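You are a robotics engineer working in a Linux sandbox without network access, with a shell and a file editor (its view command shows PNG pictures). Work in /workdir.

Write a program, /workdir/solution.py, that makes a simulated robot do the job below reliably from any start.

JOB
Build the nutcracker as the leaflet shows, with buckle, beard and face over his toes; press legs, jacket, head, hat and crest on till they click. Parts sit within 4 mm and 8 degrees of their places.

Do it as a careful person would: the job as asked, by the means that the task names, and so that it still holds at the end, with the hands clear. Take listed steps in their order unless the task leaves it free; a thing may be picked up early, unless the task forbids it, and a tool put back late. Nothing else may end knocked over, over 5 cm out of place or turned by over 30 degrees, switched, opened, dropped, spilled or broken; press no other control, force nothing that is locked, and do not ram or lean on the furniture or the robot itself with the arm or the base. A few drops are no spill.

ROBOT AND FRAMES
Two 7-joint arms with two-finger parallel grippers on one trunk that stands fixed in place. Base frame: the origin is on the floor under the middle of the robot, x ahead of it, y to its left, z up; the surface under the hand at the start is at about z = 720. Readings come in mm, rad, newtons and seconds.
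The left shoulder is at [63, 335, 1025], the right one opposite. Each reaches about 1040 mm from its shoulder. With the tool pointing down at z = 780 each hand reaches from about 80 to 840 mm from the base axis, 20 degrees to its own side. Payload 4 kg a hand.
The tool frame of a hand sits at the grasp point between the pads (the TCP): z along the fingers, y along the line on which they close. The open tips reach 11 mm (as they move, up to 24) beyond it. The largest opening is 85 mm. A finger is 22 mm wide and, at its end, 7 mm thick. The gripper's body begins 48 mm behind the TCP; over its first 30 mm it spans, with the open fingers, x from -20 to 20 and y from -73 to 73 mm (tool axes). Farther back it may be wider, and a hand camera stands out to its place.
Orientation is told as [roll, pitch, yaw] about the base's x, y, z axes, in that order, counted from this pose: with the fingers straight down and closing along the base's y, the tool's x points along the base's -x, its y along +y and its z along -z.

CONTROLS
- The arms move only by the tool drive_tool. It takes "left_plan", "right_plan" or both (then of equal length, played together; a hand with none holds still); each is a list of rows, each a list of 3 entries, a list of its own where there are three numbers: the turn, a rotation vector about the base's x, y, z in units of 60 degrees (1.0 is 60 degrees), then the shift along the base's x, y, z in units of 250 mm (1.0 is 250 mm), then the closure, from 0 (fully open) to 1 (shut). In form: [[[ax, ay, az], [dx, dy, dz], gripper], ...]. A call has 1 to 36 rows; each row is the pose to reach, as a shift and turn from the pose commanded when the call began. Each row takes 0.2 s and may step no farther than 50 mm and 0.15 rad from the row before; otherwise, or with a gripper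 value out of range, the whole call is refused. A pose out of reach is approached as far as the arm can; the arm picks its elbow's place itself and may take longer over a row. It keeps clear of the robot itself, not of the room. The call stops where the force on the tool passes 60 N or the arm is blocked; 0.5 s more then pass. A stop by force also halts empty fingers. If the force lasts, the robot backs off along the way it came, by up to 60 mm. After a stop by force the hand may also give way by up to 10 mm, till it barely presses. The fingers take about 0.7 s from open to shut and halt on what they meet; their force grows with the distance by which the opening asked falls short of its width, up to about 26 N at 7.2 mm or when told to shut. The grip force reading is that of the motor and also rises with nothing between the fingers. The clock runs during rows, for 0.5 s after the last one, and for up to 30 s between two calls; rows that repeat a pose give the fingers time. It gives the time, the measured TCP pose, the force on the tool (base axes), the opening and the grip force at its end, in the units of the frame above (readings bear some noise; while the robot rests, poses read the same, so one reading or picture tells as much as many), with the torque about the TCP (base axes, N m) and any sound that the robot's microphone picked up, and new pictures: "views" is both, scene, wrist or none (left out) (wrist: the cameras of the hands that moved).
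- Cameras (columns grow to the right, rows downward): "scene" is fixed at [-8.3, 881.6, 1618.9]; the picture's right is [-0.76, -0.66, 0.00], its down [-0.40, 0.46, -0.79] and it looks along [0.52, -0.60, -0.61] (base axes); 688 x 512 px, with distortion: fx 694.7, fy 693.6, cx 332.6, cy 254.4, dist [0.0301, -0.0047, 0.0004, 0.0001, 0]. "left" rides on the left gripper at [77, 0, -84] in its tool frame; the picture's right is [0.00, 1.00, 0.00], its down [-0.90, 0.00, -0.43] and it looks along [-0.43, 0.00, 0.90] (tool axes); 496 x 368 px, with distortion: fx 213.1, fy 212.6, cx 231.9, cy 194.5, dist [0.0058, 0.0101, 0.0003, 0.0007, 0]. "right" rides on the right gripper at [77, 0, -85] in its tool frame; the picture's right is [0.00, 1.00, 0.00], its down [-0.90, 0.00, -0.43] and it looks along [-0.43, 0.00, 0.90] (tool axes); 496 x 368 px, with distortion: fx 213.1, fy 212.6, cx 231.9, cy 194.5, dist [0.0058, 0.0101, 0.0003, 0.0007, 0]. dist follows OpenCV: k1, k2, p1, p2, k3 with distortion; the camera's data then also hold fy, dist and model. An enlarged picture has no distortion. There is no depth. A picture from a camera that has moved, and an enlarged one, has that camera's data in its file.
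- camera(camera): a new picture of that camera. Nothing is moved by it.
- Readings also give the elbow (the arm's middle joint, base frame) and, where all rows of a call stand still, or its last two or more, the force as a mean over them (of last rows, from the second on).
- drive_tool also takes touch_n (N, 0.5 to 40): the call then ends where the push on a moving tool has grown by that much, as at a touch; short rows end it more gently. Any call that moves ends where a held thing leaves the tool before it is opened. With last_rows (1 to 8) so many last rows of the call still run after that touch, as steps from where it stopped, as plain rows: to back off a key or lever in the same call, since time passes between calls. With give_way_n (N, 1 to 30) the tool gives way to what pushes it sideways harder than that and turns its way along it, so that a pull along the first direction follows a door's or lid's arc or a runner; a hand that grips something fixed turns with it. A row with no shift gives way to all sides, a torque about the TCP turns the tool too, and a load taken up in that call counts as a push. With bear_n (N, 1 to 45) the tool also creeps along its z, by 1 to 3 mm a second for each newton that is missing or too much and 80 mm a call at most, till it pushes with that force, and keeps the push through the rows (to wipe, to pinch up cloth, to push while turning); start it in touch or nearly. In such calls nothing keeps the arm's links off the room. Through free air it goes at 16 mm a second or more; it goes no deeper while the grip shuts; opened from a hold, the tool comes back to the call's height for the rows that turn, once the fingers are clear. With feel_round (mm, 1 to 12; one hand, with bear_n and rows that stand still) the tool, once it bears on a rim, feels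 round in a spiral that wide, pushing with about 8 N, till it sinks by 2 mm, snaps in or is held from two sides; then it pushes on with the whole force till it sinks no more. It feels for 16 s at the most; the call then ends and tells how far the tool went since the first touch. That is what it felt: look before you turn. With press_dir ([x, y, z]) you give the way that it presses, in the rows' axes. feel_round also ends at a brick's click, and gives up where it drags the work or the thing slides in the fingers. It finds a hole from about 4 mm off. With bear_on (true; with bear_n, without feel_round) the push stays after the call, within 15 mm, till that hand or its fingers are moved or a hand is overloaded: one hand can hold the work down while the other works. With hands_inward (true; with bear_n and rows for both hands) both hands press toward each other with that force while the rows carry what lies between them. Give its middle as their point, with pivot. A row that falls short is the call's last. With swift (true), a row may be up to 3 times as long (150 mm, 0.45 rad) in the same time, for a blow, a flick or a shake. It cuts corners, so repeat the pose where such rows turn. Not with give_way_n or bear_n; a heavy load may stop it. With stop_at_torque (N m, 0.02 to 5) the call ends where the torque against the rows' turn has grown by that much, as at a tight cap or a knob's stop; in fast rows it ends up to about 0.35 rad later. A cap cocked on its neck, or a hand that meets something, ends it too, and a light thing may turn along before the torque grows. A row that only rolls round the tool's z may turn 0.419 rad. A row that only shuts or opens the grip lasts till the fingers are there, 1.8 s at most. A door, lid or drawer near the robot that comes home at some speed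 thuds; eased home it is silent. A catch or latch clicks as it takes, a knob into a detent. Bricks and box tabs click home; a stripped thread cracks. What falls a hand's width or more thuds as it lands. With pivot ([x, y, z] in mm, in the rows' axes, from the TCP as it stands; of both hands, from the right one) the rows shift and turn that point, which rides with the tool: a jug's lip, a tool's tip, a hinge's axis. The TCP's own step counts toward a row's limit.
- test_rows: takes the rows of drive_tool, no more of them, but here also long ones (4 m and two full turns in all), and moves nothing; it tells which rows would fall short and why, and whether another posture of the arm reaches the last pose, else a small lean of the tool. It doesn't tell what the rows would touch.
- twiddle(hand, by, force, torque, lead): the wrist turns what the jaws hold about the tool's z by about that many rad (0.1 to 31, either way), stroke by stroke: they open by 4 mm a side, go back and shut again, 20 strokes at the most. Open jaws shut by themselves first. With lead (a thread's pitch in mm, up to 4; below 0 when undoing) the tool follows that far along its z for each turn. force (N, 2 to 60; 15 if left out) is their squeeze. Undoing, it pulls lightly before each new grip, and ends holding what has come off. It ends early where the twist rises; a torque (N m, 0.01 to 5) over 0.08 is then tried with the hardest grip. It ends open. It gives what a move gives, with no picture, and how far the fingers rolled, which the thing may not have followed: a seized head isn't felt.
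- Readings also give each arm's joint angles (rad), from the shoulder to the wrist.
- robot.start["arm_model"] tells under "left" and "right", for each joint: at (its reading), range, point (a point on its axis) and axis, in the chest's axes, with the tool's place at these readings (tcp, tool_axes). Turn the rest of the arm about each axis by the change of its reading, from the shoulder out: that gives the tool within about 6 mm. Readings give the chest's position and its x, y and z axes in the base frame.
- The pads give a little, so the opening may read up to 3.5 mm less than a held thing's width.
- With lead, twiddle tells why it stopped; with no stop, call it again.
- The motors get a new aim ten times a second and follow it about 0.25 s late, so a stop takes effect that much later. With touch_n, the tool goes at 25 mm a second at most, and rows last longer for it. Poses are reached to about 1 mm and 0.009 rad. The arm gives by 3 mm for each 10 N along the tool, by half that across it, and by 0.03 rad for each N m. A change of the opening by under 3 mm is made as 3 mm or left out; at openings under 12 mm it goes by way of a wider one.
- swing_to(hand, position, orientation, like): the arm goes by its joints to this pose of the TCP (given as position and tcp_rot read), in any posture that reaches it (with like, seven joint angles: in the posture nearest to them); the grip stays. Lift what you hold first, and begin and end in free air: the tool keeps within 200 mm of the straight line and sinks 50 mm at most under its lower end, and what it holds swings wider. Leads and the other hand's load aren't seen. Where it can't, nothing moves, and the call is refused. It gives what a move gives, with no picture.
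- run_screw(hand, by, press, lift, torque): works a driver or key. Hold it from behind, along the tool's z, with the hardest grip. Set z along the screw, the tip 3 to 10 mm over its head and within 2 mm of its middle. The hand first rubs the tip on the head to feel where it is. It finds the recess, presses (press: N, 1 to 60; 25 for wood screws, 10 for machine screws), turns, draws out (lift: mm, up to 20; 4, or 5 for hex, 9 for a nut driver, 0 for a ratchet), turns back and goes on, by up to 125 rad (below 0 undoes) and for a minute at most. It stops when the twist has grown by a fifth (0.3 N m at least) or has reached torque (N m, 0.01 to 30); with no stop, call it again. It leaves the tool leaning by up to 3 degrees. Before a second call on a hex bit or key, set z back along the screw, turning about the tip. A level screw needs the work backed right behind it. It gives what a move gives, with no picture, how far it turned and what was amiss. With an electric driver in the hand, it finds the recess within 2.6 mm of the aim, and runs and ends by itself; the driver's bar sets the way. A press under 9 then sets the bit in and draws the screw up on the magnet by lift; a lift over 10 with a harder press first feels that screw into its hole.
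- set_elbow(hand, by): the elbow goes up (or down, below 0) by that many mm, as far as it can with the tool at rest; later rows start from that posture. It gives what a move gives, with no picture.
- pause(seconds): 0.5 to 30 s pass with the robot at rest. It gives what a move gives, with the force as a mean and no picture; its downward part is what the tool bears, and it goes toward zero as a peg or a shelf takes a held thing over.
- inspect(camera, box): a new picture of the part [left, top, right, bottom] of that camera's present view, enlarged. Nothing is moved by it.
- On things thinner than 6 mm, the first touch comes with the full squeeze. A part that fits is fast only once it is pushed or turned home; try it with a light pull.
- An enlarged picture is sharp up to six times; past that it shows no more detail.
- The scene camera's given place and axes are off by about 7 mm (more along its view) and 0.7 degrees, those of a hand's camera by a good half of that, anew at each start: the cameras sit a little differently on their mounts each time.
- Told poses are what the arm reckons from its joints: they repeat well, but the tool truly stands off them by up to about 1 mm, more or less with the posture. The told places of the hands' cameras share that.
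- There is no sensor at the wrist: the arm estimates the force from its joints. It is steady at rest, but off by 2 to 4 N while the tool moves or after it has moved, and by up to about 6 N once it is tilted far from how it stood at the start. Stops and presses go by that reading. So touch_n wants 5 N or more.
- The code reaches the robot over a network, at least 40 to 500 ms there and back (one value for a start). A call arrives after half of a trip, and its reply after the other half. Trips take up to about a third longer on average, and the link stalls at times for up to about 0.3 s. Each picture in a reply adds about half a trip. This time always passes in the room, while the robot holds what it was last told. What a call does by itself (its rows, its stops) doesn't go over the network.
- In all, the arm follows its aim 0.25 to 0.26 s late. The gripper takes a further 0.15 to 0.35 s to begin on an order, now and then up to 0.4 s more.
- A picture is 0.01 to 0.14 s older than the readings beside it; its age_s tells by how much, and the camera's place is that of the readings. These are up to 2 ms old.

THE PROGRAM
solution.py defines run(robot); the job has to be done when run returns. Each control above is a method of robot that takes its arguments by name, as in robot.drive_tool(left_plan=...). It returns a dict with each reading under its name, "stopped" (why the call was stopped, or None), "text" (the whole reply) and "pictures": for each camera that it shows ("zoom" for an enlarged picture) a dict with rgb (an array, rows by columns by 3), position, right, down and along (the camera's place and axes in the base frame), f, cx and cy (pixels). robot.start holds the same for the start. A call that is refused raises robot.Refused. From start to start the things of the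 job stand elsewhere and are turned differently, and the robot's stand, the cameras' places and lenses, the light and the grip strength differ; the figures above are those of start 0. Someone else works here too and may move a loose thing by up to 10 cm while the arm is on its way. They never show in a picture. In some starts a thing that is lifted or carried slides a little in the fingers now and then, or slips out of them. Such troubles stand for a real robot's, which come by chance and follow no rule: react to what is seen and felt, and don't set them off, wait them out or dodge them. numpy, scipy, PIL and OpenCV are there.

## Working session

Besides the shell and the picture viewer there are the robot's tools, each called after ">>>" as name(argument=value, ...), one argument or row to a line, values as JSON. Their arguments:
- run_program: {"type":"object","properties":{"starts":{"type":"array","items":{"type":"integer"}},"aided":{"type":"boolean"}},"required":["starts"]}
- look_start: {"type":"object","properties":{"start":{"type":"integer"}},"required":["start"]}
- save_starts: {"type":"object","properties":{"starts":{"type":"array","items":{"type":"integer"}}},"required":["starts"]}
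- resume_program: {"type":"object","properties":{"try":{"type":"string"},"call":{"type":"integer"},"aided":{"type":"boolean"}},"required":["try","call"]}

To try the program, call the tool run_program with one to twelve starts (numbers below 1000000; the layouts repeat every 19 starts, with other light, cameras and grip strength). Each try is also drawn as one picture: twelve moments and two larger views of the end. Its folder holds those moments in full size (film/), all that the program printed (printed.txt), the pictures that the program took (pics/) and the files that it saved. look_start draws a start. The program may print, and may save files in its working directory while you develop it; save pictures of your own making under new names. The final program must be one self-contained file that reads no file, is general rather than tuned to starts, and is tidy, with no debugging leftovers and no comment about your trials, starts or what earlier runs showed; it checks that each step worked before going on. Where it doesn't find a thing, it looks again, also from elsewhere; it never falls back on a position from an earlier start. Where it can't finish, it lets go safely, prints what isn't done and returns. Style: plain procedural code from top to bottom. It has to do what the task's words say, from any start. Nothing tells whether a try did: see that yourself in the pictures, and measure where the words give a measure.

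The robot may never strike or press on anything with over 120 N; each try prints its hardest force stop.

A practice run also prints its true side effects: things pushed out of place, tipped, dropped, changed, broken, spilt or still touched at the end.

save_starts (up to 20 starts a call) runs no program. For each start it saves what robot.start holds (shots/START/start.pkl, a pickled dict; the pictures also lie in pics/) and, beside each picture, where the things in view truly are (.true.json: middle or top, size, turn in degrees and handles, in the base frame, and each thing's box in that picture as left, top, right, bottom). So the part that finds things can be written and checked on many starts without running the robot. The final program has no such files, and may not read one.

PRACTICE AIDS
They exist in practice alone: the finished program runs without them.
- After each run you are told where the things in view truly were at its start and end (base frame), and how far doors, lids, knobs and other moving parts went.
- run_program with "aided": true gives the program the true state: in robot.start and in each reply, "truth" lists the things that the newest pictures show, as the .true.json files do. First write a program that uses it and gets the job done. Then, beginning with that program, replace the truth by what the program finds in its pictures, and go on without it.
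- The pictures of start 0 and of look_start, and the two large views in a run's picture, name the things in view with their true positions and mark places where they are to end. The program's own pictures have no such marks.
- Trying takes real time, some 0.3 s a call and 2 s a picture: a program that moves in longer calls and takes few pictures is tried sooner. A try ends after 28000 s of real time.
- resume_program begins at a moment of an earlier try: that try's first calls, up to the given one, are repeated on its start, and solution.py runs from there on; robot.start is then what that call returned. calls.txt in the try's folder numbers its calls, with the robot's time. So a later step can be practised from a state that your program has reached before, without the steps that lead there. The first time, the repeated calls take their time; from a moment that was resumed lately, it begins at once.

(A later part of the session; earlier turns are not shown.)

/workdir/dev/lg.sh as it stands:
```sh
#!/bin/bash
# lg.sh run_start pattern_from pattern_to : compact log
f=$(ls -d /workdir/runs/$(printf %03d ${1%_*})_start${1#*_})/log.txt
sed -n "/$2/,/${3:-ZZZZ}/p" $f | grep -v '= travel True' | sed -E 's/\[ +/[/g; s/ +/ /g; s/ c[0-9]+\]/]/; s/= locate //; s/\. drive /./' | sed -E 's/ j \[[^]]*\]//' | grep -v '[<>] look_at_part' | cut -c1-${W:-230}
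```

>>> run_program(
  starts=[424,425,426,427,428,429,430,431,432,433,434,439],
  aided=true,
)

```text
start 424: the program ran to its end; ended at 924 s after 450 calls; force stops 0; side effects: none; picture: runs/054_start424/film.png
truly, at the start (base frame, mm): nutcracker plinth middle [640.0, 123.0, 738.0], turned 113.0 degrees; coat skirt middle [635.0, -15.0, 746.0], turned -122.0 degrees; buckled belt middle [697.0, 510.0, 746.0], turned -100.0 degrees; sleeved arm middle [753.0, 422.0, 795.0], turned -100.0 degrees; sleeved arm middle [765.0, 485.0, 795.0], turned 80.0 degrees; parade staff middle [638.0, 516.0, 810.0], turned -100.0 degrees; booted leg middle [591.0, 423.0, 780.0], turned -100.0 degrees; booted leg middle [650.0, 412.0, 780.0], turned -100.0 degrees; braided jacket middle [669.0, -176.0, 747.0], turned 101.0 degrees; painted head middle [562.0, -283.0, 746.0], turned -160.0 degrees; tall hat middle [810.0, -160.0, 744.0], turned -115.0 degrees; hat crest middle [697.0, -346.0, 729.0], turned -153.0 degrees; nutcracker parts board middle [685.0, 467.0, 775.0], turned -100.0 degrees
truly, at the end (base frame, mm): nutcracker plinth middle [640.0, 122.0, 738.0], turned 112.0 degrees; coat skirt middle [640.0, 122.0, 838.0], turned -70.0 degrees; buckled belt middle [641.0, 123.0, 846.0], turned 110.0 degrees; sleeved arm middle [629.0, 152.0, 874.0], turned 110.0 degrees; sleeved arm middle [650.0, 93.0, 875.0], turned -70.0 degrees; parade staff middle [686.0, 87.0, 813.0], turned 28.0 degrees; booted leg middle [635.0, 136.0, 784.0], turned -173.0 degrees; booted leg middle [645.0, 109.0, 784.0], turned -98.0 degrees; braided jacket middle [636.0, 121.0, 890.0], turned 110.0 degrees; painted head middle [643.0, 124.0, 944.0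], turned 111.0 degrees; tall hat middle [640.0, 124.0, 984.0], turned -96.0 degrees; hat crest middle [640.0, 125.0, 1014.0], turned -83.0 degrees; nutcracker parts board middle [685.0, 467.0, 775.0], turned -100.0 degrees
The nutcracker is built.

start 425: the program ran to its end; ended at 872 s after 424 calls; force stops 0; side effects: none; picture: runs/054_start425/film.png
truly, at the start (base frame, mm): nutcracker plinth middle [667.0, 135.0, 738.0], turned -64.0 degrees; coat skirt middle [666.0, -279.0, 746.0], turned -128.0 degrees; buckled belt middle [706.0, 415.0, 746.0], turned -106.0 degrees; sleeved arm middle [754.0, 322.0, 795.0], turned -106.0 degrees; sleeved arm middle [771.0, 383.0, 795.0], turned 74.0 degrees; parade staff middle [649.0, 427.0, 810.0], turned -106.0 degrees; booted leg middle [592.0, 339.0, 780.0], turned -106.0 degrees; booted leg middle [650.0, 322.0, 780.0], turned -106.0 degrees; braided jacket middle [662.0, -110.0, 747.0], turned 118.0 degrees; painted head middle [703.0, -470.0, 746.0], turned 43.0 degrees; tall hat middle [778.0, -299.0, 744.0], turned -56.0 degrees; hat crest middle [751.0, -387.0, 729.0], turned 22.0 degrees; nutcracker parts board middle [690.0, 373.0, 775.0], turned -106.0 degrees
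truly, at the end (base frame, mm): nutcracker plinth middle [667.0, 135.0, 738.0], turned -64.0 degrees; coat skirt middle [667.0, 135.0, 838.0], turned -65.0 degrees; buckled belt middle [666.0, 134.0, 846.0], turned -65.0 degrees; sleeved arm middle [654.0, 164.0, 874.0], turned 115.0 degrees; sleeved arm middle [681.0, 107.0, 874.0], turned -65.0 degrees; parade staff middle [621.0, 166.0, 812.0], turned -20.0 degrees; booted leg middle [674.0, 122.0, 784.0], turned -139.0 degrees; booted leg middle [661.0, 148.0, 784.0], turned 40.0 degrees; braided jacket middle [672.0, 137.0, 890.0], turned -65.0 degrees; painted head middle [665.0, 134.0, 944.0], turned -66.0 degrees; tall hat middle [668.0, 136.0, 984.0], turned -34.0 degrees; hat crest middle [669.0, 137.0, 1014.0], turned -93.0 degrees; nutcracker parts board middle [690.0, 373.0, 775.0], turned -106.0 degrees
The nutcracker is built.

start 426: the program ran to its end; ended at 614 s after 398 calls; force stops 0; side effects: none; picture: runs/054_start426/film.png
truly, at the start (base frame, mm): nutcracker plinth middle [641.0, 129.0, 738.0], turned 24.0 degrees; coat skirt middle [906.0, -220.0, 746.0], turned 13.0 degrees; buckled belt middle [661.0, 469.0, 746.0], turned -85.0 degrees; sleeved arm middle [739.0, 399.0, 795.0], turned -85.0 degrees; sleeved arm middle [734.0, 463.0, 795.0], turned 95.0 degrees; parade staff middle [603.0, 459.0, 810.0], turned -85.0 degrees; booted leg middle [583.0, 356.0, 780.0], turned -85.0 degrees; booted leg middle [643.0, 362.0, 780.0], turned -85.0 degrees; braided jacket middle [575.0, -185.0, 747.0], turned 115.0 degrees; painted head middle [613.0, -313.0, 746.0], turned 147.0 degrees; tall hat middle [576.0, -12.0, 744.0], turned 66.0 degrees; hat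 crest middle [745.0, -239.0, 729.0], turned -142.0 degrees; nutcracker parts board middle [662.0, 424.0, 775.0], turned -85.0 degrees; nutcracker leaflet middle [846.0, 56.0, 853.0], turned -89.0 degrees
truly, at the end (base frame, mm): nutcracker plinth middle [641.0, 129.0, 738.0], turned 24.0 degrees; coat skirt middle [640.0, 129.0, 838.0], turned 23.0 degrees; buckled belt middle [641.0, 128.0, 846.0], turned 23.0 degrees; sleeved arm middle [611.0, 117.0, 874.0], turned -157.0 degrees; sleeved arm middle [669.0, 141.0, 874.0], turned 23.0 degrees; parade staff middle [607.0, 82.0, 813.0], turned 69.0 degrees; booted leg middle [654.0, 135.0, 784.0], turned -36.0 degrees; booted leg middle [627.0, 123.0, 784.0], turned 68.0 degrees; braided jacket middle [639.0, 133.0, 890.0], turned 23.0 degrees; painted head middle [642.0, 126.0, 944.0], turned 23.0 degrees; tall hat middle [640.0, 129.0, 984.0], turned 44.0 degrees; hat crest middle [640.0, 129.0, 1013.0], turned -79.0 degrees; nutcracker parts board middle [662.0, 424.0, 775.0], turned -85.0 degrees
The nutcracker is built.

start 427: the program ran to its end; ended at 852 s after 516 calls; force stops 0; side effects: nc crest on the floor; picture: runs/054_start427/film.png
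truly, at the start (base frame, mm): nutcracker plinth middle [646.0, 75.0, 738.0], turned 4.0 degrees; coat skirt middle [798.0, -258.0, 746.0], turned 172.0 degrees; buckled belt middle [710.0, 435.0, 746.0], turned -98.0 degrees; sleeved arm middle [770.0, 349.0, 795.0], turned -98.0 degrees; sleeved arm middle [779.0, 412.0, 795.0], turned 82.0 degrees; parade staff middle [651.0, 438.0, 810.0], turned -98.0 degrees; booted leg middle [608.0, 343.0, 780.0], turned -98.0 degrees; booted leg middle [667.0, 335.0, 780.0], turned -98.0 degrees; braided jacket middle [703.0, -365.0, 747.0], turned 94.0 degrees; painted head middle [587.0, -158.0, 746.0], turned 113.0 degrees; tall hat middle [697.0, -144.0, 744.0], turned 170.0 degrees; hat crest middle [643.0, -240.0, 729.0], turned -90.0 degrees; nutcracker parts board middle [700.0, 391.0, 775.0], turned -98.0 degrees
truly, at the end (base frame, mm): nutcracker plinth middle [646.0, 75.0, 738.0], turned 4.0 degrees; coat skirt middle [647.0, 75.0, 838.0], turned -176.0 degrees; buckled belt middle [647.0, 74.0, 846.0], turned 4.0 degrees; sleeved arm middle [615.0, 73.0, 874.0], turned -176.0 degrees; sleeved arm middle [678.0, 77.0, 874.0], turned 4.0 degrees; parade staff middle [651.0, 438.0, 810.0], turned -98.0 degrees; booted leg middle [661.0, 76.0, 784.0], turned -70.0 degrees; booted leg middle [632.0, 74.0, 784.0], turned -131.0 degrees; braided jacket middle [647.0, 80.0, 890.0], turned 4.0 degrees; painted head middle [647.0, 72.0, 944.0], turned 3.0 degrees; tall hat middle [647.0, 75.0, 984.0], turned -173.0 degrees; nutcracker parts board middle [700.0, 391.0, 775.0], turned -98.0 degrees
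The skirt slipped out of the right hand.
The skirt slipped out of the right hand.
The jacket slipped out of the right hand.
The jacket slipped out of the right hand.
Stopped: the crest is nowhere to be seen. Not done: crest, staff.

start 428: the program ran to its end; ended at 736 s after 372 calls; force stops 0; side effects: none; picture: runs/054_start428/film.png
truly, at the start (base frame, mm): nutcracker plinth middle [646.0, 93.0, 738.0], turned 68.0 degrees; coat skirt middle [570.0, -130.0, 746.0], turned -141.0 degrees; buckled belt middle [691.0, 488.0, 746.0], turned -92.0 degrees; sleeved arm middle [759.0, 409.0, 795.0], turned -92.0 degrees; sleeved arm middle [762.0, 472.0, 795.0], turned 88.0 degrees; parade staff middle [632.0, 485.0, 810.0], turned -92.0 degrees; booted leg middle [598.0, 386.0, 780.0], turned -92.0 degrees; booted leg middle [658.0, 384.0, 780.0], turned -92.0 degrees; braided jacket middle [874.0, -242.0, 747.0], turned -126.0 degrees; painted head middle [668.0, -250.0, 746.0], turned -44.0 degrees; tall hat middle [681.0, -75.0, 744.0], turned 28.0 degrees; hat crest middle [806.0, -181.0, 729.0], turned 100.0 degrees; nutcracker parts board middle [686.0, 443.0, 775.0], turned -92.0 degrees; nutcracker leaflet middle [869.0, 78.0, 853.0], turned -91.0 degrees
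truly, at the end (base frame, mm): nutcracker plinth middle [646.0, 93.0, 738.0], turned 68.0 degrees; coat skirt middle [646.0, 92.0, 838.0], turned -112.0 degrees; buckled belt middle [647.0, 92.0, 846.0], turned 68.0 degrees; sleeved arm middle [658.0, 121.0, 874.0], turned 67.0 degrees; sleeved arm middle [681.0, 256.0, 761.0], turned 144.0 degrees; parade staff middle [632.0, 485.0, 810.0], turned -92.0 degrees; booted leg middle [651.0, 106.0, 784.0], turned 158.0 degrees; booted leg middle [640.0, 79.0, 784.0], turned -99.0 degrees; braided jacket middle [641.0, 94.0, 890.0], turned 67.0 degrees; painted head middle [668.0, -250.0, 746.0], turned -44.0 degrees; tall hat middle [681.0, -75.0, 744.0], turned 28.0 degrees; hat crest middle [806.0, -181.0, 729.0], turned 100.0 degrees; nutcracker parts board middle [686.0, 443.0, 775.0], turned -92.0 degrees
solution.py:2042: UserWarning: Gimbal lock detected. Setting third angle to zero since it is not possible to uniquely determine all angles.
  if show is not None: _log('=', name, show(r, *a, **k))
The arm 2 slipped out of the left hand.
The arm 2 slipped out of the left hand.
The arm 2 slipped out of the left hand.
Stopped: the arm 2 is nowhere to be seen. Not done: arm 2, head, hat, crest, staff.

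start 429: the program ran to its end; ended at 644 s after 383 calls; force stops 0; side effects: none; picture: runs/054_start429/film.png
truly, at the start (base frame, mm): nutcracker plinth middle [651.0, 182.0, 738.0], turned -96.0 degrees; coat skirt middle [702.0, 21.0, 746.0], turned -63.0 degrees; buckled belt middle [667.0, 515.0, 746.0], turned -78.0 degrees; sleeved arm middle [753.0, 455.0, 795.0], turned -78.0 degrees; sleeved arm middle [740.0, 517.0, 795.0], turned 102.0 degrees; parade staff middle [611.0, 498.0, 810.0], turned -78.0 degrees; booted leg middle [602.0, 394.0, 780.0], turned -78.0 degrees; booted leg middle [661.0, 406.0, 780.0], turned -78.0 degrees; braided jacket middle [587.0, -72.0, 747.0], turned 69.0 degrees; painted head middle [671.0, -228.0, 746.0], turned -58.0 degrees; tall hat middle [836.0, -210.0, 744.0], turned -105.0 degrees; hat crest middle [717.0, -82.0, 729.0], turned 27.0 degrees; nutcracker parts board middle [673.0, 470.0, 775.0], turned -78.0 degrees
truly, at the end (base frame, mm): nutcracker plinth middle [651.0, 182.0, 738.0], turned -96.0 degrees; coat skirt middle [651.0, 182.0, 838.0], turned 82.0 degrees; buckled belt middle [650.0, 182.0, 846.0], turned -97.0 degrees; sleeved arm middle [648.0, 150.0, 874.0], turned -96.0 degrees; sleeved arm middle [655.0, 213.0, 874.0], turned 84.0 degrees; parade staff middle [628.0, 231.0, 812.0], turned -51.0 degrees; booted leg middle [650.0, 167.0, 784.0], turned -141.0 degrees; booted leg middle [653.0, 196.0, 784.0], turned -111.0 degrees; braided jacket middle [656.0, 181.0, 890.0], turned -96.0 degrees; painted head middle [648.0, 182.0, 944.0], turned -98.0 degrees; tall hat middle [651.0, 182.0, 984.0], turned -9.0 degrees; hat crest middle [651.0, 182.0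, 1013.0], turned -80.0 degrees; nutcracker parts board middle [673.0, 470.0, 775.0], turned -78.0 degrees
The nutcracker is built.

start 430: the program ran to its end; ended at 739 s after 461 calls; force stops 0; side effects: none; picture: runs/054_start430/film.png
truly, at the start (base frame, mm): nutcracker plinth middle [664.0, 26.0, 738.0], turned -81.0 degrees; coat skirt middle [615.0, 196.0, 746.0], turned -77.0 degrees; buckled belt middle [692.0, 429.0, 746.0], turned -82.0 degrees; sleeved arm middle [774.0, 363.0, 795.0], turned -82.0 degrees; sleeved arm middle [765.0, 426.0, 795.0], turned 98.0 degrees; parade staff middle [635.0, 416.0, 810.0], turned -82.0 degrees; booted leg middle [619.0, 312.0, 780.0], turned -82.0 degrees; booted leg middle [679.0, 321.0, 780.0], turned -82.0 degrees; braided jacket middle [718.0, -390.0, 747.0], turned -139.0 degrees; painted head middle [662.0, -160.0, 746.0], turned 75.0 degrees; tall hat middle [808.0, -234.0, 744.0], turned 14.0 degrees; hat crest middle [825.0, -320.0, 729.0], turned 174.0 degrees; nutcracker parts board middle [695.0, 384.0, 775.0], turned -82.0 degrees
truly, at the end (base frame, mm): nutcracker plinth middle [664.0, 26.0, 738.0], turned -81.0 degrees; coat skirt middle [664.0, 26.0, 838.0], turned -82.0 degrees; buckled belt middle [663.0, 26.0, 846.0], turned -83.0 degrees; sleeved arm middle [668.0, -5.0, 874.0], turned -82.0 degrees; sleeved arm middle [660.0, 58.0, 874.0], turned 98.0 degrees; parade staff middle [630.0, 68.0, 812.0], turned -52.0 degrees; booted leg middle [666.0, 11.0, 784.0], turned -128.0 degrees; booted leg middle [662.0, 40.0, 784.0], turned -111.0 degrees; braided jacket middle [669.0, 27.0, 890.0], turned -82.0 degrees; painted head middle [661.0, 26.0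, 944.0], turned -83.0 degrees; tall hat middle [665.0, 27.0, 984.0], turned -39.0 degrees; hat crest middle [665.0, 28.0, 1014.0], turned -110.0 degrees; nutcracker parts board middle [695.0, 384.0, 775.0], turned -82.0 degrees
The nutcracker is built.

start 431: the program ran to its end; ended at 993 s after 522 calls; force stops 0; side effects: nc skirt on the floor; nc belt on the floor; nc jacket on the floor; nc arm0 on the floor; nc arm1 on the floor; nc hat is still touched; picture: runs/054_start431/film.png
truly, at the start (base frame, mm): nutcracker plinth middle [654.0, 76.0, 738.0], turned 41.0 degrees; coat skirt middle [723.0, -174.0, 746.0], turned -2.0 degrees; buckled belt middle [699.0, 403.0, 746.0], turned -81.0 degrees; sleeved arm middle [781.0, 338.0, 795.0], turned -81.0 degrees; sleeved arm middle [771.0, 401.0, 795.0], turned 99.0 degrees; parade staff middle [642.0, 389.0, 810.0], turned -81.0 degrees; booted leg middle [627.0, 286.0, 780.0], turned -81.0 degrees; booted leg middle [686.0, 295.0, 780.0], turned -81.0 degrees; braided jacket middle [629.0, -111.0, 747.0], turned -122.0 degrees; painted head middle [601.0, -353.0, 746.0], turned 139.0 degrees; tall hat middle [630.0, -204.0, 744.0], turned -115.0 degrees; hat crest middle [768.0, -290.0, 729.0], turned 163.0 degrees; nutcracker parts board middle [702.0, 358.0, 775.0], turned -81.0 degrees
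truly, at the end (base frame, mm): nutcracker plinth middle [655.0, 75.0, 738.0], turned 40.0 degrees; coat skirt middle [77.0, 351.0, 30.0], turned -115.0 degrees; buckled belt middle [70.0, 355.0, 29.0], turned -115.0 degrees; sleeved arm middle [-11.0, 365.0, 10.0], turned -141.0 degrees; sleeved arm middle [211.0, 242.0, 10.0], turned 81.0 degrees; parade staff middle [486.0, 304.0, 809.0], turned -84.0 degrees; booted leg middle [644.0, 66.0, 784.0], turned -6.0 degrees; booted leg middle [666.0, 84.0, 784.0], turned -109.0 degrees; braided jacket middle [30.0, 373.0, 37.0], turned -115.0 degrees; painted head middle [136.0, 129.0, 74.0], turned -157.0 degrees; tall hat middle [152.0, 92.0, 73.0], turned 25.0 degrees; hat crest middle [165.0, 65.0, 75.0], turned 26.0 degrees; nutcracker parts board middle [555.0, 290.0, 774.0], turned -66.0 degrees
The skirt slipped out of the right hand.
The jacket slipped out of the left hand.
The crest slipped out of the right hand.
Stopped: the plinth is nowhere to be seen. Not done: crest, staff.
There is no safe place to leave the crest.

start 432: the program ran to its end; ended at 743 s after 412 calls; force stops 0; side effects: none; picture: runs/054_start432/film.png
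truly, at the start (base frame, mm): nutcracker plinth middle [646.0, 34.0, 738.0], turned -140.0 degrees; coat skirt middle [672.0, -127.0, 746.0], turned -20.0 degrees; buckled belt middle [713.0, 414.0, 746.0], turned -96.0 degrees; sleeved arm middle [776.0, 330.0, 795.0], turned -96.0 degrees; sleeved arm middle [782.0, 393.0, 795.0], turned 84.0 degrees; parade staff middle [654.0, 415.0, 810.0], turned -96.0 degrees; booted leg middle [613.0, 319.0, 780.0], turned -96.0 degrees; booted leg middle [673.0, 312.0, 780.0], turned -96.0 degrees; braided jacket middle [585.0, -245.0, 747.0], turned 96.0 degrees; painted head middle [643.0, -409.0, 746.0], turned 2.0 degrees; tall hat middle [897.0, -294.0, 744.0], turned -66.0 degrees; hat crest middle [737.0, -258.0, 729.0], turned 9.0 degrees; nutcracker parts board middle [704.0, 369.0, 775.0], turned -96.0 degrees
truly, at the end (base frame, mm): nutcracker plinth middle [647.0, 34.0, 738.0], turned -140.0 degrees; coat skirt middle [647.0, 34.0, 838.0], turned -139.0 degrees; buckled belt middle [646.0, 35.0, 846.0], turned -139.0 degrees; sleeved arm middle [623.0, 13.0, 874.0], turned -138.0 degrees; sleeved arm middle [670.0, 55.0, 874.0], turned 42.0 degrees; parade staff middle [665.0, 85.0, 812.0], turned -95.0 degrees; booted leg middle [636.0, 24.0, 784.0], turned 160.0 degrees; booted leg middle [658.0, 43.0, 784.0], turned 54.0 degrees; braided jacket middle [650.0, 30.0, 890.0], turned -138.0 degrees; painted head middle [645.0, 37.0, 944.0], turned -141.0 degrees; tall hat middle [647.0, 34.0, 984.0], turned -8.0 degrees; hat crest middle [647.0, 34.0, 1013.0], turned -83.0 degrees
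The nutcracker is built.

start 433: the program ran to its end; ended at 657 s after 420 calls; force stops 0; side effects: none; picture: runs/054_start433/film.png
truly, at the start (base frame, mm): nutcracker plinth middle [627.0, 18.0, 738.0], turned -117.0 degrees; coat skirt middle [765.0, -437.0, 746.0], turned 30.0 degrees; buckled belt middle [786.0, 368.0, 746.0], turned -106.0 degrees; sleeved arm middle [833.0, 275.0, 795.0], turned -106.0 degrees; sleeved arm middle [851.0, 336.0, 795.0], turned 74.0 degrees; parade staff middle [728.0, 380.0, 810.0], turned -106.0 degrees; booted leg middle [672.0, 292.0, 780.0], turned -106.0 degrees; booted leg middle [729.0, 275.0, 780.0], turned -106.0 degrees; braided jacket middle [586.0, -237.0, 747.0], turned 119.0 degrees; painted head middle [683.0, -338.0, 746.0], turned -18.0 degrees; tall hat middle [634.0, -120.0, 744.0], turned -62.0 degrees; hat crest middle [704.0, -118.0, 729.0], turned -76.0 degrees; nutcracker leaflet middle [863.0, -21.0, 853.0], turned -92.0 degrees
truly, at the end (base frame, mm): nutcracker plinth middle [627.0, 17.0, 738.0], turned -117.0 degrees; coat skirt middle [627.0, 18.0, 838.0], turned 64.0 degrees; buckled belt middle [627.0, 18.0, 846.0], turned -116.0 degrees; sleeved arm middle [613.0, -10.0, 874.0], turned -116.0 degrees; sleeved arm middle [641.0, 46.0, 874.0], turned 64.0 degrees; parade staff middle [624.0, 72.0, 812.0], turned -102.0 degrees; booted leg middle [621.0, 5.0, 784.0], turned 169.0 degrees; booted leg middle [634.0, 30.0, 784.0], turned -148.0 degrees; braided jacket middle [632.0, 16.0, 890.0], turned -116.0 degrees; painted head middle [624.0, 19.0, 944.0], turned -115.0 degrees; tall hat middle [627.0, 18.0, 984.0], turned -71.0 degrees; hat crest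 middle [627.0, 18.0, 1013.0], turned -84.0 degrees
The head slipped out of the right hand.
The nutcracker is built.

start 434: the program ran to its end; ended at 629 s after 400 calls; force stops 0; side effects: none; picture: runs/054_start434/film.png
truly, at the start (base frame, mm): nutcracker plinth middle [636.0, 218.0, 738.0], turned -15.0 degrees; coat skirt middle [687.0, 82.0, 746.0], turned -117.0 degrees; buckled belt middle [715.0, 482.0, 746.0], turned -105.0 degrees; sleeved arm middle [764.0, 390.0, 795.0], turned -105.0 degrees; sleeved arm middle [780.0, 451.0, 795.0], turned 75.0 degrees; parade staff middle [657.0, 492.0, 810.0], turned -105.0 degrees; booted leg middle [602.0, 403.0, 780.0], turned -105.0 degrees; booted leg middle [661.0, 387.0, 780.0], turned -105.0 degrees; braided jacket middle [614.0, -361.0, 747.0], turned 96.0 degrees; painted head middle [637.0, -97.0, 746.0], turned -9.0 degrees; tall hat middle [845.0, -217.0, 744.0], turned 76.0 degrees; hat crest middle [694.0, 7.0, 729.0], turned 164.0 degrees; nutcracker parts board middle [700.0, 439.0, 775.0], turned -105.0 degrees
truly, at the end (base frame, mm): nutcracker plinth middle [636.0, 218.0, 738.0], turned -15.0 degrees; coat skirt middle [636.0, 218.0, 838.0], turned 165.0 degrees; buckled belt middle [636.0, 217.0, 846.0], turned -15.0 degrees; sleeved arm middle [606.0, 227.0, 874.0], turned 165.0 degrees; sleeved arm middle [667.0, 210.0, 874.0], turned -15.0 degrees; parade staff middle [584.0, 205.0, 813.0], turned 14.0 degrees; booted leg middle [650.0, 214.0, 784.0], turned -89.0 degrees; booted leg middle [622.0, 222.0, 784.0], turned -138.0 degrees; braided jacket middle [637.0, 223.0, 890.0], turned -15.0 degrees; painted head middle [635.0, 215.0,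 944.0], turned -15.0 degrees; tall hat middle [636.0, 218.0, 984.0], turned 107.0 degrees; hat crest middle [636.0, 218.0, 1013.0], turned 106.0 degrees; nutcracker parts board middle [700.0, 439.0, 775.0], turned -105.0 degrees
The jacket slipped out of the right hand.
The nutcracker is built.

start 439: the program ran to its end; ended at 773 s after 349 calls; force stops 0; side effects: nc head on the floor; picture: runs/054_start439/film.png
truly, at the start (base frame, mm): nutcracker plinth middle [649.0, -31.0, 738.0], turned 141.0 degrees; coat skirt middle [670.0, -231.0, 746.0], turned 24.0 degrees; buckled belt middle [681.0, 320.0, 746.0], turned -70.0 degrees; sleeved arm middle [774.0, 272.0, 795.0], turned -70.0 degrees; sleeved arm middle [752.0, 331.0, 795.0], turned 110.0 degrees; parade staff middle [628.0, 295.0, 810.0], turned -70.0 degrees; booted leg middle [634.0, 191.0, 780.0], turned -70.0 degrees; booted leg middle [690.0, 211.0, 780.0], turned -70.0 degrees; braided jacket middle [791.0, -387.0, 747.0], turned 75.0 degrees; painted head middle [603.0, -345.0, 746.0], turned -59.0 degrees; tall hat middle [687.0, -443.0, 744.0], turned 168.0 degrees; hat crest middle [605.0, -466.0, 729.0], turned -8.0 degrees; nutcracker parts board middle [693.0, 276.0, 775.0], turned -70.0 degrees
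truly, at the end (base frame, mm): nutcracker plinth middle [649.0, -31.0, 738.0], turned 141.0 degrees; coat skirt middle [649.0, -31.0, 838.0], turned -40.0 degrees; buckled belt middle [651.0, -30.0, 846.0], turned 140.0 degrees; sleeved arm middle [674.0, -52.0, 874.0], turned -41.0 degrees; sleeved arm middle [626.0, -11.0, 874.0], turned 139.0 degrees; parade staff middle [628.0, 295.0, 810.0], turned -70.0 degrees; booted leg middle [638.0, -22.0, 784.0], turned -115.0 degrees; booted leg middle [660.0, -40.0, 784.0], turned -70.0 degrees; braided jacket middle [646.0, -35.0, 890.0], turned 139.0 degrees; painted head middle [140.0, 473.0, 26.0], turned 152.0 degrees; tall hat middle [687.0, -443.0, 744.0], turned 168.0 degrees; hat crest middle [605.0, -466.0, 729.0], turned -8.0 degrees
The head slipped out of the right hand.
Stopped: the head is nowhere to be seen. Not done: head, hat, crest, staff.
```

```bash
cd /workdir; W=140 dev/lg.sh 54_431 'fit_part crest' | grep -v -E '\] ?\.[lr] [0-9]+ \[' | head -75
```

```text
[382 t662] > fit_part crest
[382 t662] = plan crest right w18.9 lean0 tilt 2 at [771.2 -290.7 751.6] goal 16 end [653.4 75.4 999.2][0. 0. -80.8]
[382 t662] > take crest
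[385 t670] f148 p113 crest q0.84 e0.78 c0.95 n3 [754. -285.5 729.3]zyz[-16.8 88.4 179.2] ERR [-0.4 0.4 0.6] yaw 0 tilt 88/88
[385 t670] f149 p113 crest q0.84 e0.77 c0.95 n39 [754. -285.5 729.3]zyz[-16.8 88.4 179.2] ERR [-0.4 0.4 0.6] yaw -0 tilt 88/88
[386 t670] .r 16 {'touch_n': 10} [771.8 -290.4 751.3] F [-0.4 0.9 0.7] gap 33.6 
[387 t675] f150 p114 crest q0.86 e0.80 c0.96 n3 [753.9 -285.4 729.4]zyz[-17. 88.4 178.8] ERR [-0.6 0.4 0.8] yaw -0 tilt 88/88
[391 t680] f151 p115 crest q0.83 e0.80 c0.88 n1 [753.8 -285.5 757.5]zyz[-17.4 88.3 179.9] ERR [-1.7 0.3 0.9] yaw -0 tilt 88/88
[391 t680] f152 p115 crest q0.83 e0.80 c0.88 n170 [753.7 -285.4 757.6]zyz[-17.4 88.8 179.9] ERR [-1.8 0.3 0.9] yaw -0 tilt 89/88
[391 t680] f153 p115 crest q0.77 e0.68 c0.92 n96 [742.7 -280.4 746. ]zyz[-19.9 100.4 -159.8] ERR [-13.2 4.8 -13.5] yaw 0 tilt 100/88
[391 t680] = look_at_load True hold [18. 0.5 -22.2]zyz[179.5 89.9 179.4]
[391 t680] = plan crest right w18.9 lean0 tilt 90 at [656.5 53.4 1017.3] goal 16 end [653.4 75.4 999.2][0. 0. -80.8]
[391 t680] > put_on right crest False
[393 t687] > holds_steady right
[394 t687] f154 p116 crest q0.84 e0.81 c0.89 n1 [722.4 19. 1033.1][-0.2 -0.1 -80.8] ERR [-0.5 -1. 0.2] yaw 0 tilt 0/0
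[394 t687] f155 p116 crest q0.85 e0.83 c0.89 n170 [722.4 18.9 1033.5][-0.4 1.9 -80.8] ERR [-0.4 -1.5 0.6] yaw 0 tilt 2/0
[394 t687] f156 p116 crest q0.84 e0.80 c0.89 n96 [722.4 19.2 1032.3][1.3 -4. -98.3] ERR [-0.8 0.2 -0.6] yaw -0 tilt 4/0
[394 t687] = look_at_load True hold [18. -0.3 -22. ]zyz[179.4 89.8 179.5]
[394 t687] < holds_steady True
[395 t687] f157 p117 plinth+ q0.94 e0.92 c0.97 n1 [654.1 74.8 722.2][0.1 -0.1 40.6] ERR [-0.9 -1.3 2.7] yaw -0 tilt 0/0
[395 t687] = measure_figure [654.1 73.9 1001.3][-0.4 -0. -79.3]
[397 t691] > holds_steady right
[398 t691] f158 p118 crest q0.85 e0.81 c0.90 n1 [654.1 74.3 1017. ][-0.1 -0.1 -79.3] ERR [-0.9 -0.7 1.1] yaw -0 tilt 0/0
[398 t691] f159 p118 crest q0.85 e0.82 c0.91 n170 [654.2 74.3 1017.3][-0.1 1.5 -79.3] ERR [-0.8 -1.1 1.4] yaw -0 tilt 1/0
[398 t691] f160 p118 crest q0.86 e0.83 c0.90 n96 [654.3 74.1 1017.6][-0.4 2.2 -93. ] ERR [-0.6 -1.5 1.7] yaw 0 tilt 2/0
[398 t691] = look_at_load True hold [17.8 0.2 -22.1]zyz[179.5 89.8 179.5]
[398 t691] < holds_steady True
[400 t694] .r 7 {'touch_n': 7.5} [658.4 52.6 1019.3] F [0.6 0.9 3.5] gap 18.9 
[402 t697] .r 8 {'bear_n': 22} [659.2 48.7 1011.4] F [-0.3 -2.9 20.7] gap 0.0 ['heard: snap']
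[403 t701] > lose right
The crest slipped out of the right hand.
[404 t702] > look_on_figure right crest
[407 t706] f161 p119 crest q0.89 e0.86 c0.93 n38 [653.7 75. 1001.5][1.9 -1.5 40.2] ERR [-1.3 -1.6 2.6] yaw 0 tilt 2/0
[407 t706] < look_on_figure True
[407 t706] = plan crest left w18.9 lean0 tilt 12 at [650.7 73.9 1034. ] goal 8 end [654.1 74.8 999.2][0. 0. 160.6]
[407 t706] > take crest
[407 t706] > park right
[412 t716] f162 p120 crest q0.90 e0.86 c0.95 n3 [655.9 75.6 1001.5][-2.1 -0.3 174.9] ERR [0.9 -0.9 2.6] yaw -0 tilt 2/0
[412 t716] f163 p120 crest q0.90 e0.87 c0.95 n4 [655.8 75.6 1001.5][-2.1 -0.3 176.9] ERR [0.9 -1. 2.6] yaw -0 tilt 2/0
[413 t716] .l 16 {'touch_n': 10} [654. 75.5 1034.3] F [-0.2 -2.4 2. ] gap 32.8 
[414 t720] f164 p121 crest q0.92 e0.91 c0.94 n3 [656.4 75.2 1001.4][-1.8 -0.5 171.6] ERR [1.5 -1.2 2.5] yaw -0 tilt 2/0
[418 t725] f165 p122 crest q0.88 e0.86 c0.91 n1 [656. 74.4 1028.8][-1.7 -0.7 174.6] ERR [1.1 -1. 1.9] yaw -0 tilt 2/0
[418 t725] = look_at_load True hold [3.8 1.3 -32.6][0.4 -12.2 -0.5]
[418 t725] = plan crest left w18.5 lean0 tilt 12 at [651.5 76.9 1031.9] goal 8 end [654.1 74.8 999.2][0. 0. 160.6]
[418 t725] > put_on left crest False
[420 t728] > holds_steady left
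[421 t728] f166 p123 crest q0.88 e0.85 c0.93 n1 [644.4 77.2 1082.9][0.2 -0.1 160.5] ERR [1.4 -1.7 2. ] yaw 0 tilt 0/2
[421 t728] = look_at_load True hold [3.7 1.2 -32.6][0.3 -12.5 -0.5]
[421 t728] < holds_steady True
[422 t728] f167 p124 plinth+ q0.42 e0.31 c0.65 n1 [655.4 75.4 719.9][-0.1 -0.4 41.4] ERR [0.3 -0.7 0.4] yaw 0 tilt 0/0
[422 t728] f168 p124 plinth+ q0.41 e0.30 c0.65 n5 [655.5 75.4 720. ][-0.1 -0.4 41.4] ERR [0.3 -0.7 0.5] yaw 0 tilt 0/0
[422 t728] = measure_figure False
[422 t728] > search_for plinth
[422 t728] > park left
[427 t737] > find plinth
[428 t737] f169 p126 plinth+ q0.44 e0.45 c0.42 n73 [654.8 75.5 720.3][0.7 0.2 40.6] ERR [0. -0.7 0.8] yaw -0 tilt 1/0
[428 t737] < find False
[428 t737] > park right
[433 t748] > find plinth
[434 t748] f170 p128 plinth+ q0.32 e0.34 c0.29 n73 [663.4 68.5 720.2][0.1 -0.1 -126.8] ERR [8.4 -7.4 0.7] yaw -168 tilt 0/0
[435 t748] f171 p129 plinth+ q0.30 e0.31 c0.29 n73 [702.2 103.4 720.2][-0.5 0.1 159.1] ERR [47.1 27.3 0.7] yaw 118 tilt 0/0
[435 t748] < find False
[435 t748] > park left
[440 t762] > find plinth
[441 t762] f172 p131 plinth+ q0.89 e0.84 c0.98 n73 [655.3 77.9 720.2][0.4 -0.4 40.4] ERR [0.3 1.8 0.7] yaw -1 tilt 1/0
[441 t762] < find False
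[444 t767] > find plinth
[445 t767] f173 p133 plinth+ q0.65 e0.64 c0.67 n73 [654.8 77.3 720.3][0.1 -0.1 40.5] ERR [-0.2 1.2 0.8] yaw -1 tilt 0/0
[445 t767] < find False
[448 t773] > find plinth
[449 t773] f174 p135 plinth+ q0.48 e0.47 c0.51 n73 [655.5 76.8 720.3][0.2 -0.5 40.7] ERR [0.4 0.6 0.8] yaw -0 tilt 1/0
[449 t773] < find False
[449 t773] > park right
[454 t781] > find plinth
[455 t781] f175 p137 plinth+ q0.37 e0.38 c0.35 n73 [655.1 76.3 720.3][-0.3 0.2 -139.7] ERR [0.1 0.1 0.8] yaw 179 tilt 0/0
```

View /workdir/runs/054_start431/film.png

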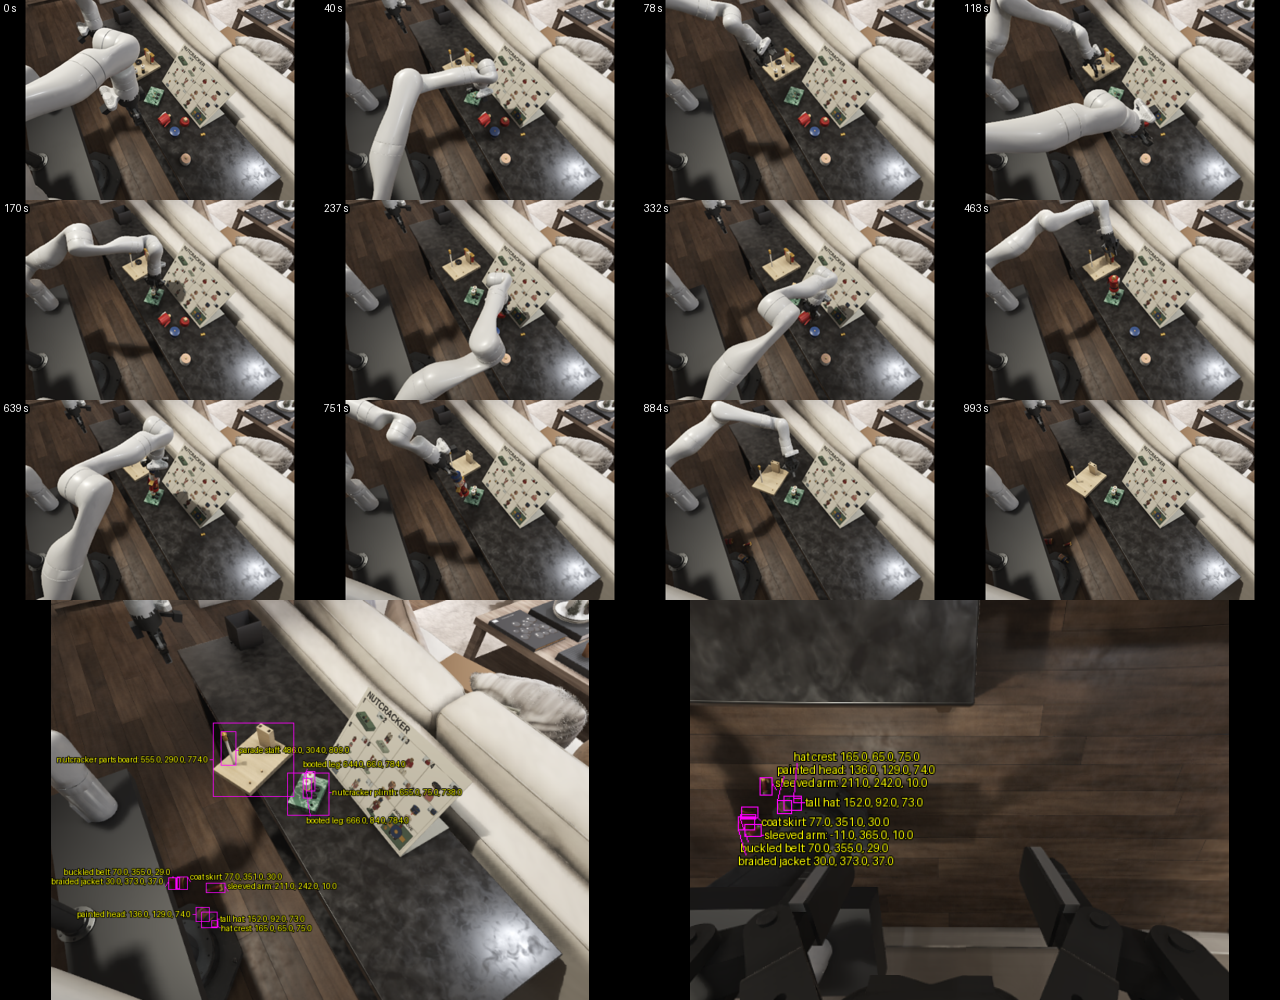

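```bash
cd /workdir && W=150 dev/lg.sh 54_428 'fit_part arm 2' | grep -v -E '\] ?\.[lr] [0-9]+ \[' | cut -c1-150 | head -120
```

```text
[239 t393] > fit_part arm 2
[239 t393] = plan arm 2 left w21.8 lean0 tilt 22 at [763.9 480.5 848.7] goal 0 end [634.7 62.4 908.8][0. 0. -112.6]
[239 t393] > take arm 2
[243 t400] f82 p74 arm q0.98 e0.96 c1.00 n3 [761.9 472.8 830.8][0.8 3.8 88.4] ERR [-0.6 -1.5 0.8] yaw 0 tilt 4/3
[244 t400] .l 17 {'touch_n': 10} [762.5 480.6 850.5] F [0.9 2.1 2.8] gap 36.1 
[245 t404] f83 p75 arm q0.97 e0.95 c1.00 n3 [762.1 473.6 829.9][0.3 3.3 87.9] ERR [-0.1 -0.4 -0.1] yaw -0 tilt 3/3
[249 t409] f84 p76 arm q0.96 e0.96 c0.96 n1 [762.6 473.3 858.8][-0.1 3. 87.5] ERR [0.5 -0.6 -0.2] yaw -0 tilt 3/3
[249 t409] = look_at_load True hold [-13.9 -0.3 -14.1][-0.8 24.1 -0.9]
[249 t409] = plan arm 2 left w22.1 lean0 tilt 24 at [632.3 55.8 927.4] goal 0 end [634.7 62.4 908.8][0. 0. -112.6]
[249 t409] > put_on left arm 2 False
[251 t413] = travel False left
[251 t413] > lose left
The arm 2 slipped out of the left hand.
[254 t417] . pause l 0 {'seconds': 2} [659.3 272.4 1075.2] F [-0.2 -0.3 1.5] gap 85.1 
[254 t420] > search_for arm 2
[257 t423] > find arm 2
[258 t423] f85 p78 arm 2+ q0.86 e0.83 c0.91 n193 [744. 228.4 730.8]zyz[100. 91.5 -93. ] 
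[258 t423] < find True
[258 t423] = plan arm 2 left w19.7 lean0 tilt 16 at [756.1 197.9 753.2] goal None end [700.3 267.5 731.8]zyz[30. 87. -93.]
[258 t423] > take arm 2
[261 t445] f86 p79 arm q0.94 e0.93 c0.95 n3 [743.4 230.4 732.3]zyz[100.8 89.4 -91.1] ERR [-0. 1. 2.] yaw -0 tilt 89/89
[261 t445] f87 p79 arm q0.94 e0.93 c0.95 n195 [743.4 230.4 732.3]zyz[100.8 89.4 -91. ] ERR [-0. 1. 2.] yaw -0 tilt 89/89
[261 t445] = plan arm 2 left w19.7 lean0 tilt 26 at [755.9 204. 751.6] goal None end [604.1 -116.2 731. ]zyz[75. 88. -91.]
[261 t445] > take arm 2
[264 t464] f88 p80 arm q0.94 e0.94 c0.94 n3 [743.7 230.3 731.5]zyz[100.8 89.5 -91. ] ERR [0.3 0.9 1.2] yaw -0 tilt 89/89
[264 t464] f89 p80 arm q0.94 e0.94 c0.94 n195 [743.7 230.2 731.4]zyz[100.8 89.5 -91. ] ERR [0.3 0.8 1.1] yaw -0 tilt 89/89
[264 t464] = plan None
[264 t464] > nudge_clear arm 2
[268 t475] .l 7 {'touch_n': 7.5} [763.3 148.9 754.9] F [0.7 1.3 3.7] gap 0.0 
[269 t477] .l 14 {'touch_n': 10} [749. 201.9 755.2] F [0.6 0.3 0.8] gap 0.0 
[272 t484] . pause l 0 {'seconds': 2} [733. 217.1 850.8] F [-0.8 0.8 -0.2] gap 0.0 
[273 t487] f90 p81 arm q0.49 e0.37 c0.75 n3 [728.6 268.8 731.7]zyz[108.5 89.1 -87.9] ERR [-4.3 -2.4 1.1] yaw -10 tilt 89/89
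[273 t487] f91 p81 arm q0.92 e0.91 c0.92 n195 [727.5 268.6 733.6]zyz[118.4 88.8 -91.2] ERR [0.2 -0.2 2.9] yaw 0 tilt 89/89
[273 t487] < nudge_clear True
[273 t487] = plan arm 2 left w19.9 lean0 tilt 21 at [746.7 237.4 752.9] goal None end [670. 250. 726.]zyz[-60. 180. 0.]
[273 t487] > take arm 2
[277 t508] f92 p82 arm q0.93 e0.93 c0.94 n3 [728.6 264.9 732.9]zyz[118. 89.9 -89.8] ERR [1. -4.1 2.9] yaw -0 tilt 90/89
[277 t508] f93 p82 arm q0.93 e0.93 c0.94 n195 [728.6 264.8 732.9]zyz[118. 90. -89.9] ERR [1. -4.1 2.9] yaw -0 tilt 90/89
[278 t508] .l 17 {'touch_n': 10} [748.3 234. 752.2] F [-0.5 2.4 3.2] gap 34.0 
[279 t513] f94 p83 arm q0.92 e0.94 c0.90 n3 [728.9 264.4 731.9]zyz[118. 90.5 -91.2] ERR [1.4 -4.6 2.2] yaw -0 tilt 90/89
[283 t517] f95 p84 arm q0.94 e0.91 c0.97 n1 [728.8 264.8 759.7]zyz[117.4 90.5 -91.3] ERR [1. -4.3 2. ] yaw -1 tilt 91/89
[283 t517] = look_at_load True hold [31.9 7.5 -26.4]zyz[-0.6 102.1 -75.6]
[283 t517] = plan arm 2 left w20.0 lean0 tilt 78 at [650.9 242.2 762.7] goal None end [670. 250. 726.]zyz[-60. 180. 0.]
[283 t517] > set_down left
[285 t536] = travel False left
[285 t536] > lose left
The arm 2 slipped out of the left hand.
[288 t541] . pause l 0 {'seconds': 2} [680.8 222.9 956.1] F [-0.5 2.4 1.1] gap 84.9 
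[288 t543] > search_for arm 2
[291 t546] > find arm 2
[292 t546] f96 p86 arm 2+ q0.63 e0.51 c0.87 n193 [672.6 203.1 729.7]zyz[115.6 92.9 91.6] 
[292 t546] f97 p86 arm q0.92 e0.91 c0.95 n100 [670.2 206.7 741.8]zyz[114.8 110.2 87.5] ERR [-1. 1.8 9.9] yaw 1 tilt 110/110
[292 t546] < find True
[292 t546] = plan arm 2 left w19.6 lean0 tilt 15 at [680.6 174.7 771.9] goal None end [595. -150. 726.]zyz[105. 180. 0.]
[292 t546] > take arm 2
[295 t567] f98 p87 arm q0.88 e0.84 c0.95 n3 [673.6 201.2 738.2]zyz[115.6 112.6 89.7] ERR [2.6 -3. 7.6] yaw 1 tilt 113/110
[295 t567] f99 p87 arm q0.88 e0.84 c0.95 n195 [673.6 201.2 738.1]zyz[115.6 112.6 90.1] ERR [2.6 -3. 7.5] yaw 1 tilt 113/110
[296 t567] .l 17 {'touch_n': 10} [684.5 171.6 769.3] F [1.8 0.3 0.8] gap 33.1 
[297 t573] f100 p88 arm q0.93 e0.91 c0.96 n3 [673.5 201.5 735.5]zyz[115.3 111.8 89.5] ERR [2.4 -2.9 4.5] yaw 0 tilt 112/110
[301 t578] f101 p89 arm q0.94 e0.92 c0.97 n1 [674. 201.3 764.1]zyz[114.9 111.6 89.4] ERR [2.7 -3.2 4. ] yaw 1 tilt 112/110
[301 t578] = look_at_load True hold [38.1 -7.6 -24.1]zyz[0.1 102. 75. ]
[301 t578] = plan arm 2 left w20.5 lean0 tilt 78 at [579.4 -157.6 768.3] goal None end [595. -150. 726.]zyz[105. 180. 0.]
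[301 t578] > set_down left
[303 t596] = travel False left
[303 t596] > lose left
The arm 2 slipped out of the left hand.
[306 t600] . pause l 0 {'seconds': 2} [515.1 -157.2 805.4] F [-0.4 4.3 3.8] gap 85.1 
[306 t603] > search_for arm 2
[306 t603] > park left
[311 t616] > find arm 2
[312 t616] f102 p91 arm 2+ q0.85 e0.79 c0.93 n193 [569.6 -151.5 731.3]zyz[-9.2 90.5 -96.6] 
[312 t616] f103 p91 arm q0.92 e0.91 c0.94 n100 [569.8 -149.8 739.3]zyz[-8.8 89.7 -92.6] ERR [-0.8 1.5 9.1] yaw -1 tilt 90/89
[312 t616] < find True
[312 t616] = plan arm 2 left w19.5 lean0 tilt 40 at [522.6 -154.5 751.4] goal None end [595. -50. 726.]zyz[-45. 180. 0.]
[312 t616] > take arm 2
[312 t616] > park right
[317 t640] f104 p92 arm q0.91 e0.89 c0.94 n3 [568.8 -151.5 733.3]zyz[-8.6 87.9 -90. ] ERR [-1.8 -0.2 2.1] yaw -1 tilt 88/89
[317 t640] f105 p92 arm q0.91 e0.90 c0.94 n195 [568.8 -151.5 733.3]zyz[-8.6 87.9 -90. ] ERR [-1.8 -0.2 2.1] yaw -1 tilt 88/89
[317 t640] = plan arm 2 left w19.5 lean0 tilt 42 at [521.3 -152.1 750.7] goal None end [595. -50. 726.]zyz[-60. 180. 0.]
[317 t640] > take arm 2
[320 t650] f106 p93 arm q0.93 e0.92 c0.94 n3 [568.4 -151. 733.1]zyz[-8.5 88.8 -88.1] ERR [-2.3 0.2 2.3] yaw -0 tilt 89/89
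[320 t650] f107 p93 arm q0.93 e0.92 c0.94 n195 [568.3 -151. 733.1]zyz[-8.5 88.8 -88.1] ERR [-2.3 0.2 2.4] yaw -0 tilt 89/89
[321 t650] .l 17 {'touch_n': 10} [521.4 -152.2 750.6] F [0.5 0.4 3.1] gap 33.6 
[322 t656] f108 p94 arm q0.93 e0.92 c0.95 n3 [569. -151.3 732.3]zyz[-8.9 88.5 -88.5] ERR [-1.6 0.1 1.4] yaw -1 tilt 88/89
[325 t659] f109 p95 arm q0.94 e0.93 c0.94 n1 [569.1 -150.8 760.3]zyz[-8.6 88.4 -88.4] ERR [-1.5 0.4 1.3] yaw -1 tilt 88/89
[325 t659] = look_at_load True hold [-23.2 -7.7 -45.3]zyz[179.9 129.5 -90.5]
[325 t659] = plan arm 2 left w20.5 lean0 tilt 51 at [573.6 -53.2 772.7] goal None end [595. -50. 726.]zyz[-60. 180. 0.]
[325 t659] > set_down left
[328 t675] > holds_steady left
[329 t675] f110 p96 arm q0.25 e0.21 c0.34 n1 [596.1 -50.4 754.2]zyz[-14.4 179.6 45.4] ERR [-1.1 0.7 26.3] yaw -16 tilt 180/174
[329 t675] f111 p96 arm q0.50 e0.42 c0.66 n170 [593.5 -53.6 735.5]zyz[-133.5 175.3 -73.7] ERR [-1.6 -0.6 7.4] yaw -16 tilt 175/174
[329 t675] f112 p96 arm q0.57 e0.51 c0.68 n96 [592.8 -56.3 736.2]zyz[-126.8 172.3 -70. ] ERR [-1.4 -1.5 8. ] yaw -13 tilt 172/174
[329 t675] = look_at_load False hold [-23.2 -7.7 -45.3]zyz[179.9 129.5 -90.5]
[329 t675] > put_aside left
[332 t682] .l 17 {'touch_n': 7.5} [648.2 245.9 801.1] F [0.6 3.4 3.1] gap 17.9 ["stopped in row 8 (left hand): the force on the tool changed by as muc
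[335 t689] < put_aside True
[336 t689] . pause l 0 {'seconds': 2} [604.4 221.5 843. ] F [-0.9 4.3 0.4] gap 34.5 
[337 t691] f113 p97 arm q0.34 e0.29 c0.43 n3 [693.3 261.9 731.8]zyz[30.6 88.8 93.1] ERR [-17.8 -12. -29.9] yaw -23 tilt 89/180
[337 t691] f114 p97 arm q0.49 e0.43 c0.60 n195 [701. 275.1 744. ]zyz[29.1 70.4 -177.5] ERR [-8.9 3.1 -28.8] yaw 72 tilt 70/180
[337 t691] f115 p97 arm q0.54 e0.44 c0.73 n100 [697.6 272.8 757.7]zyz[30.5 58.4 -179.3] ERR [-9.1 1.7 -21.6] yaw 68 tilt 58/180
[337 t691] > search_for arm 2
[341 t700] > find arm 2
[342 t700] f116 p99 arm 2+ q0.35 e0.37 c0.32 n193 [684.1 254.6 740.1]zyz[-32.3 85.9 1.3] 
[342 t700] < find False
[345 t704] > find arm 2
[346 t704] f117 p101 arm 2+ q0.45 e0.38 c0.56 n193 [668.1 236.1 740. ]zyz[-121. 85.6 -51.8] 
[346 t704] f118 p101 arm q0.47 e0.44 c0.52 n100 [677.9 248.2 733.5]zyz[-123.3 137. -90.2] ERR [10. 12.2 -1.9] yaw 3 tilt 137/180
[346 t704] < find False
[349 t712] > find arm 2
[349 t712] < find False
[349 t712] > park left
[354 t718] > find arm 2
[355 t718] f119 p104 arm 2+ q0.32 e0.22 c0.56 n193 [675.3 298.1 729.9]zyz[139.7 89.8 92.7] 
[355 t718] < find False
[358 t722] > find arm 2
[359 t722] f120 p106 arm 2+ q0.35 e0.29 c0.47 n193 [682.6 242.8 731. ]zyz[-88.2 87.9 -83.9] 
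[359 t722] < find False
[362 t726] > find arm 2
[362 t726] < find False
[365 t728] > find arm 2
```

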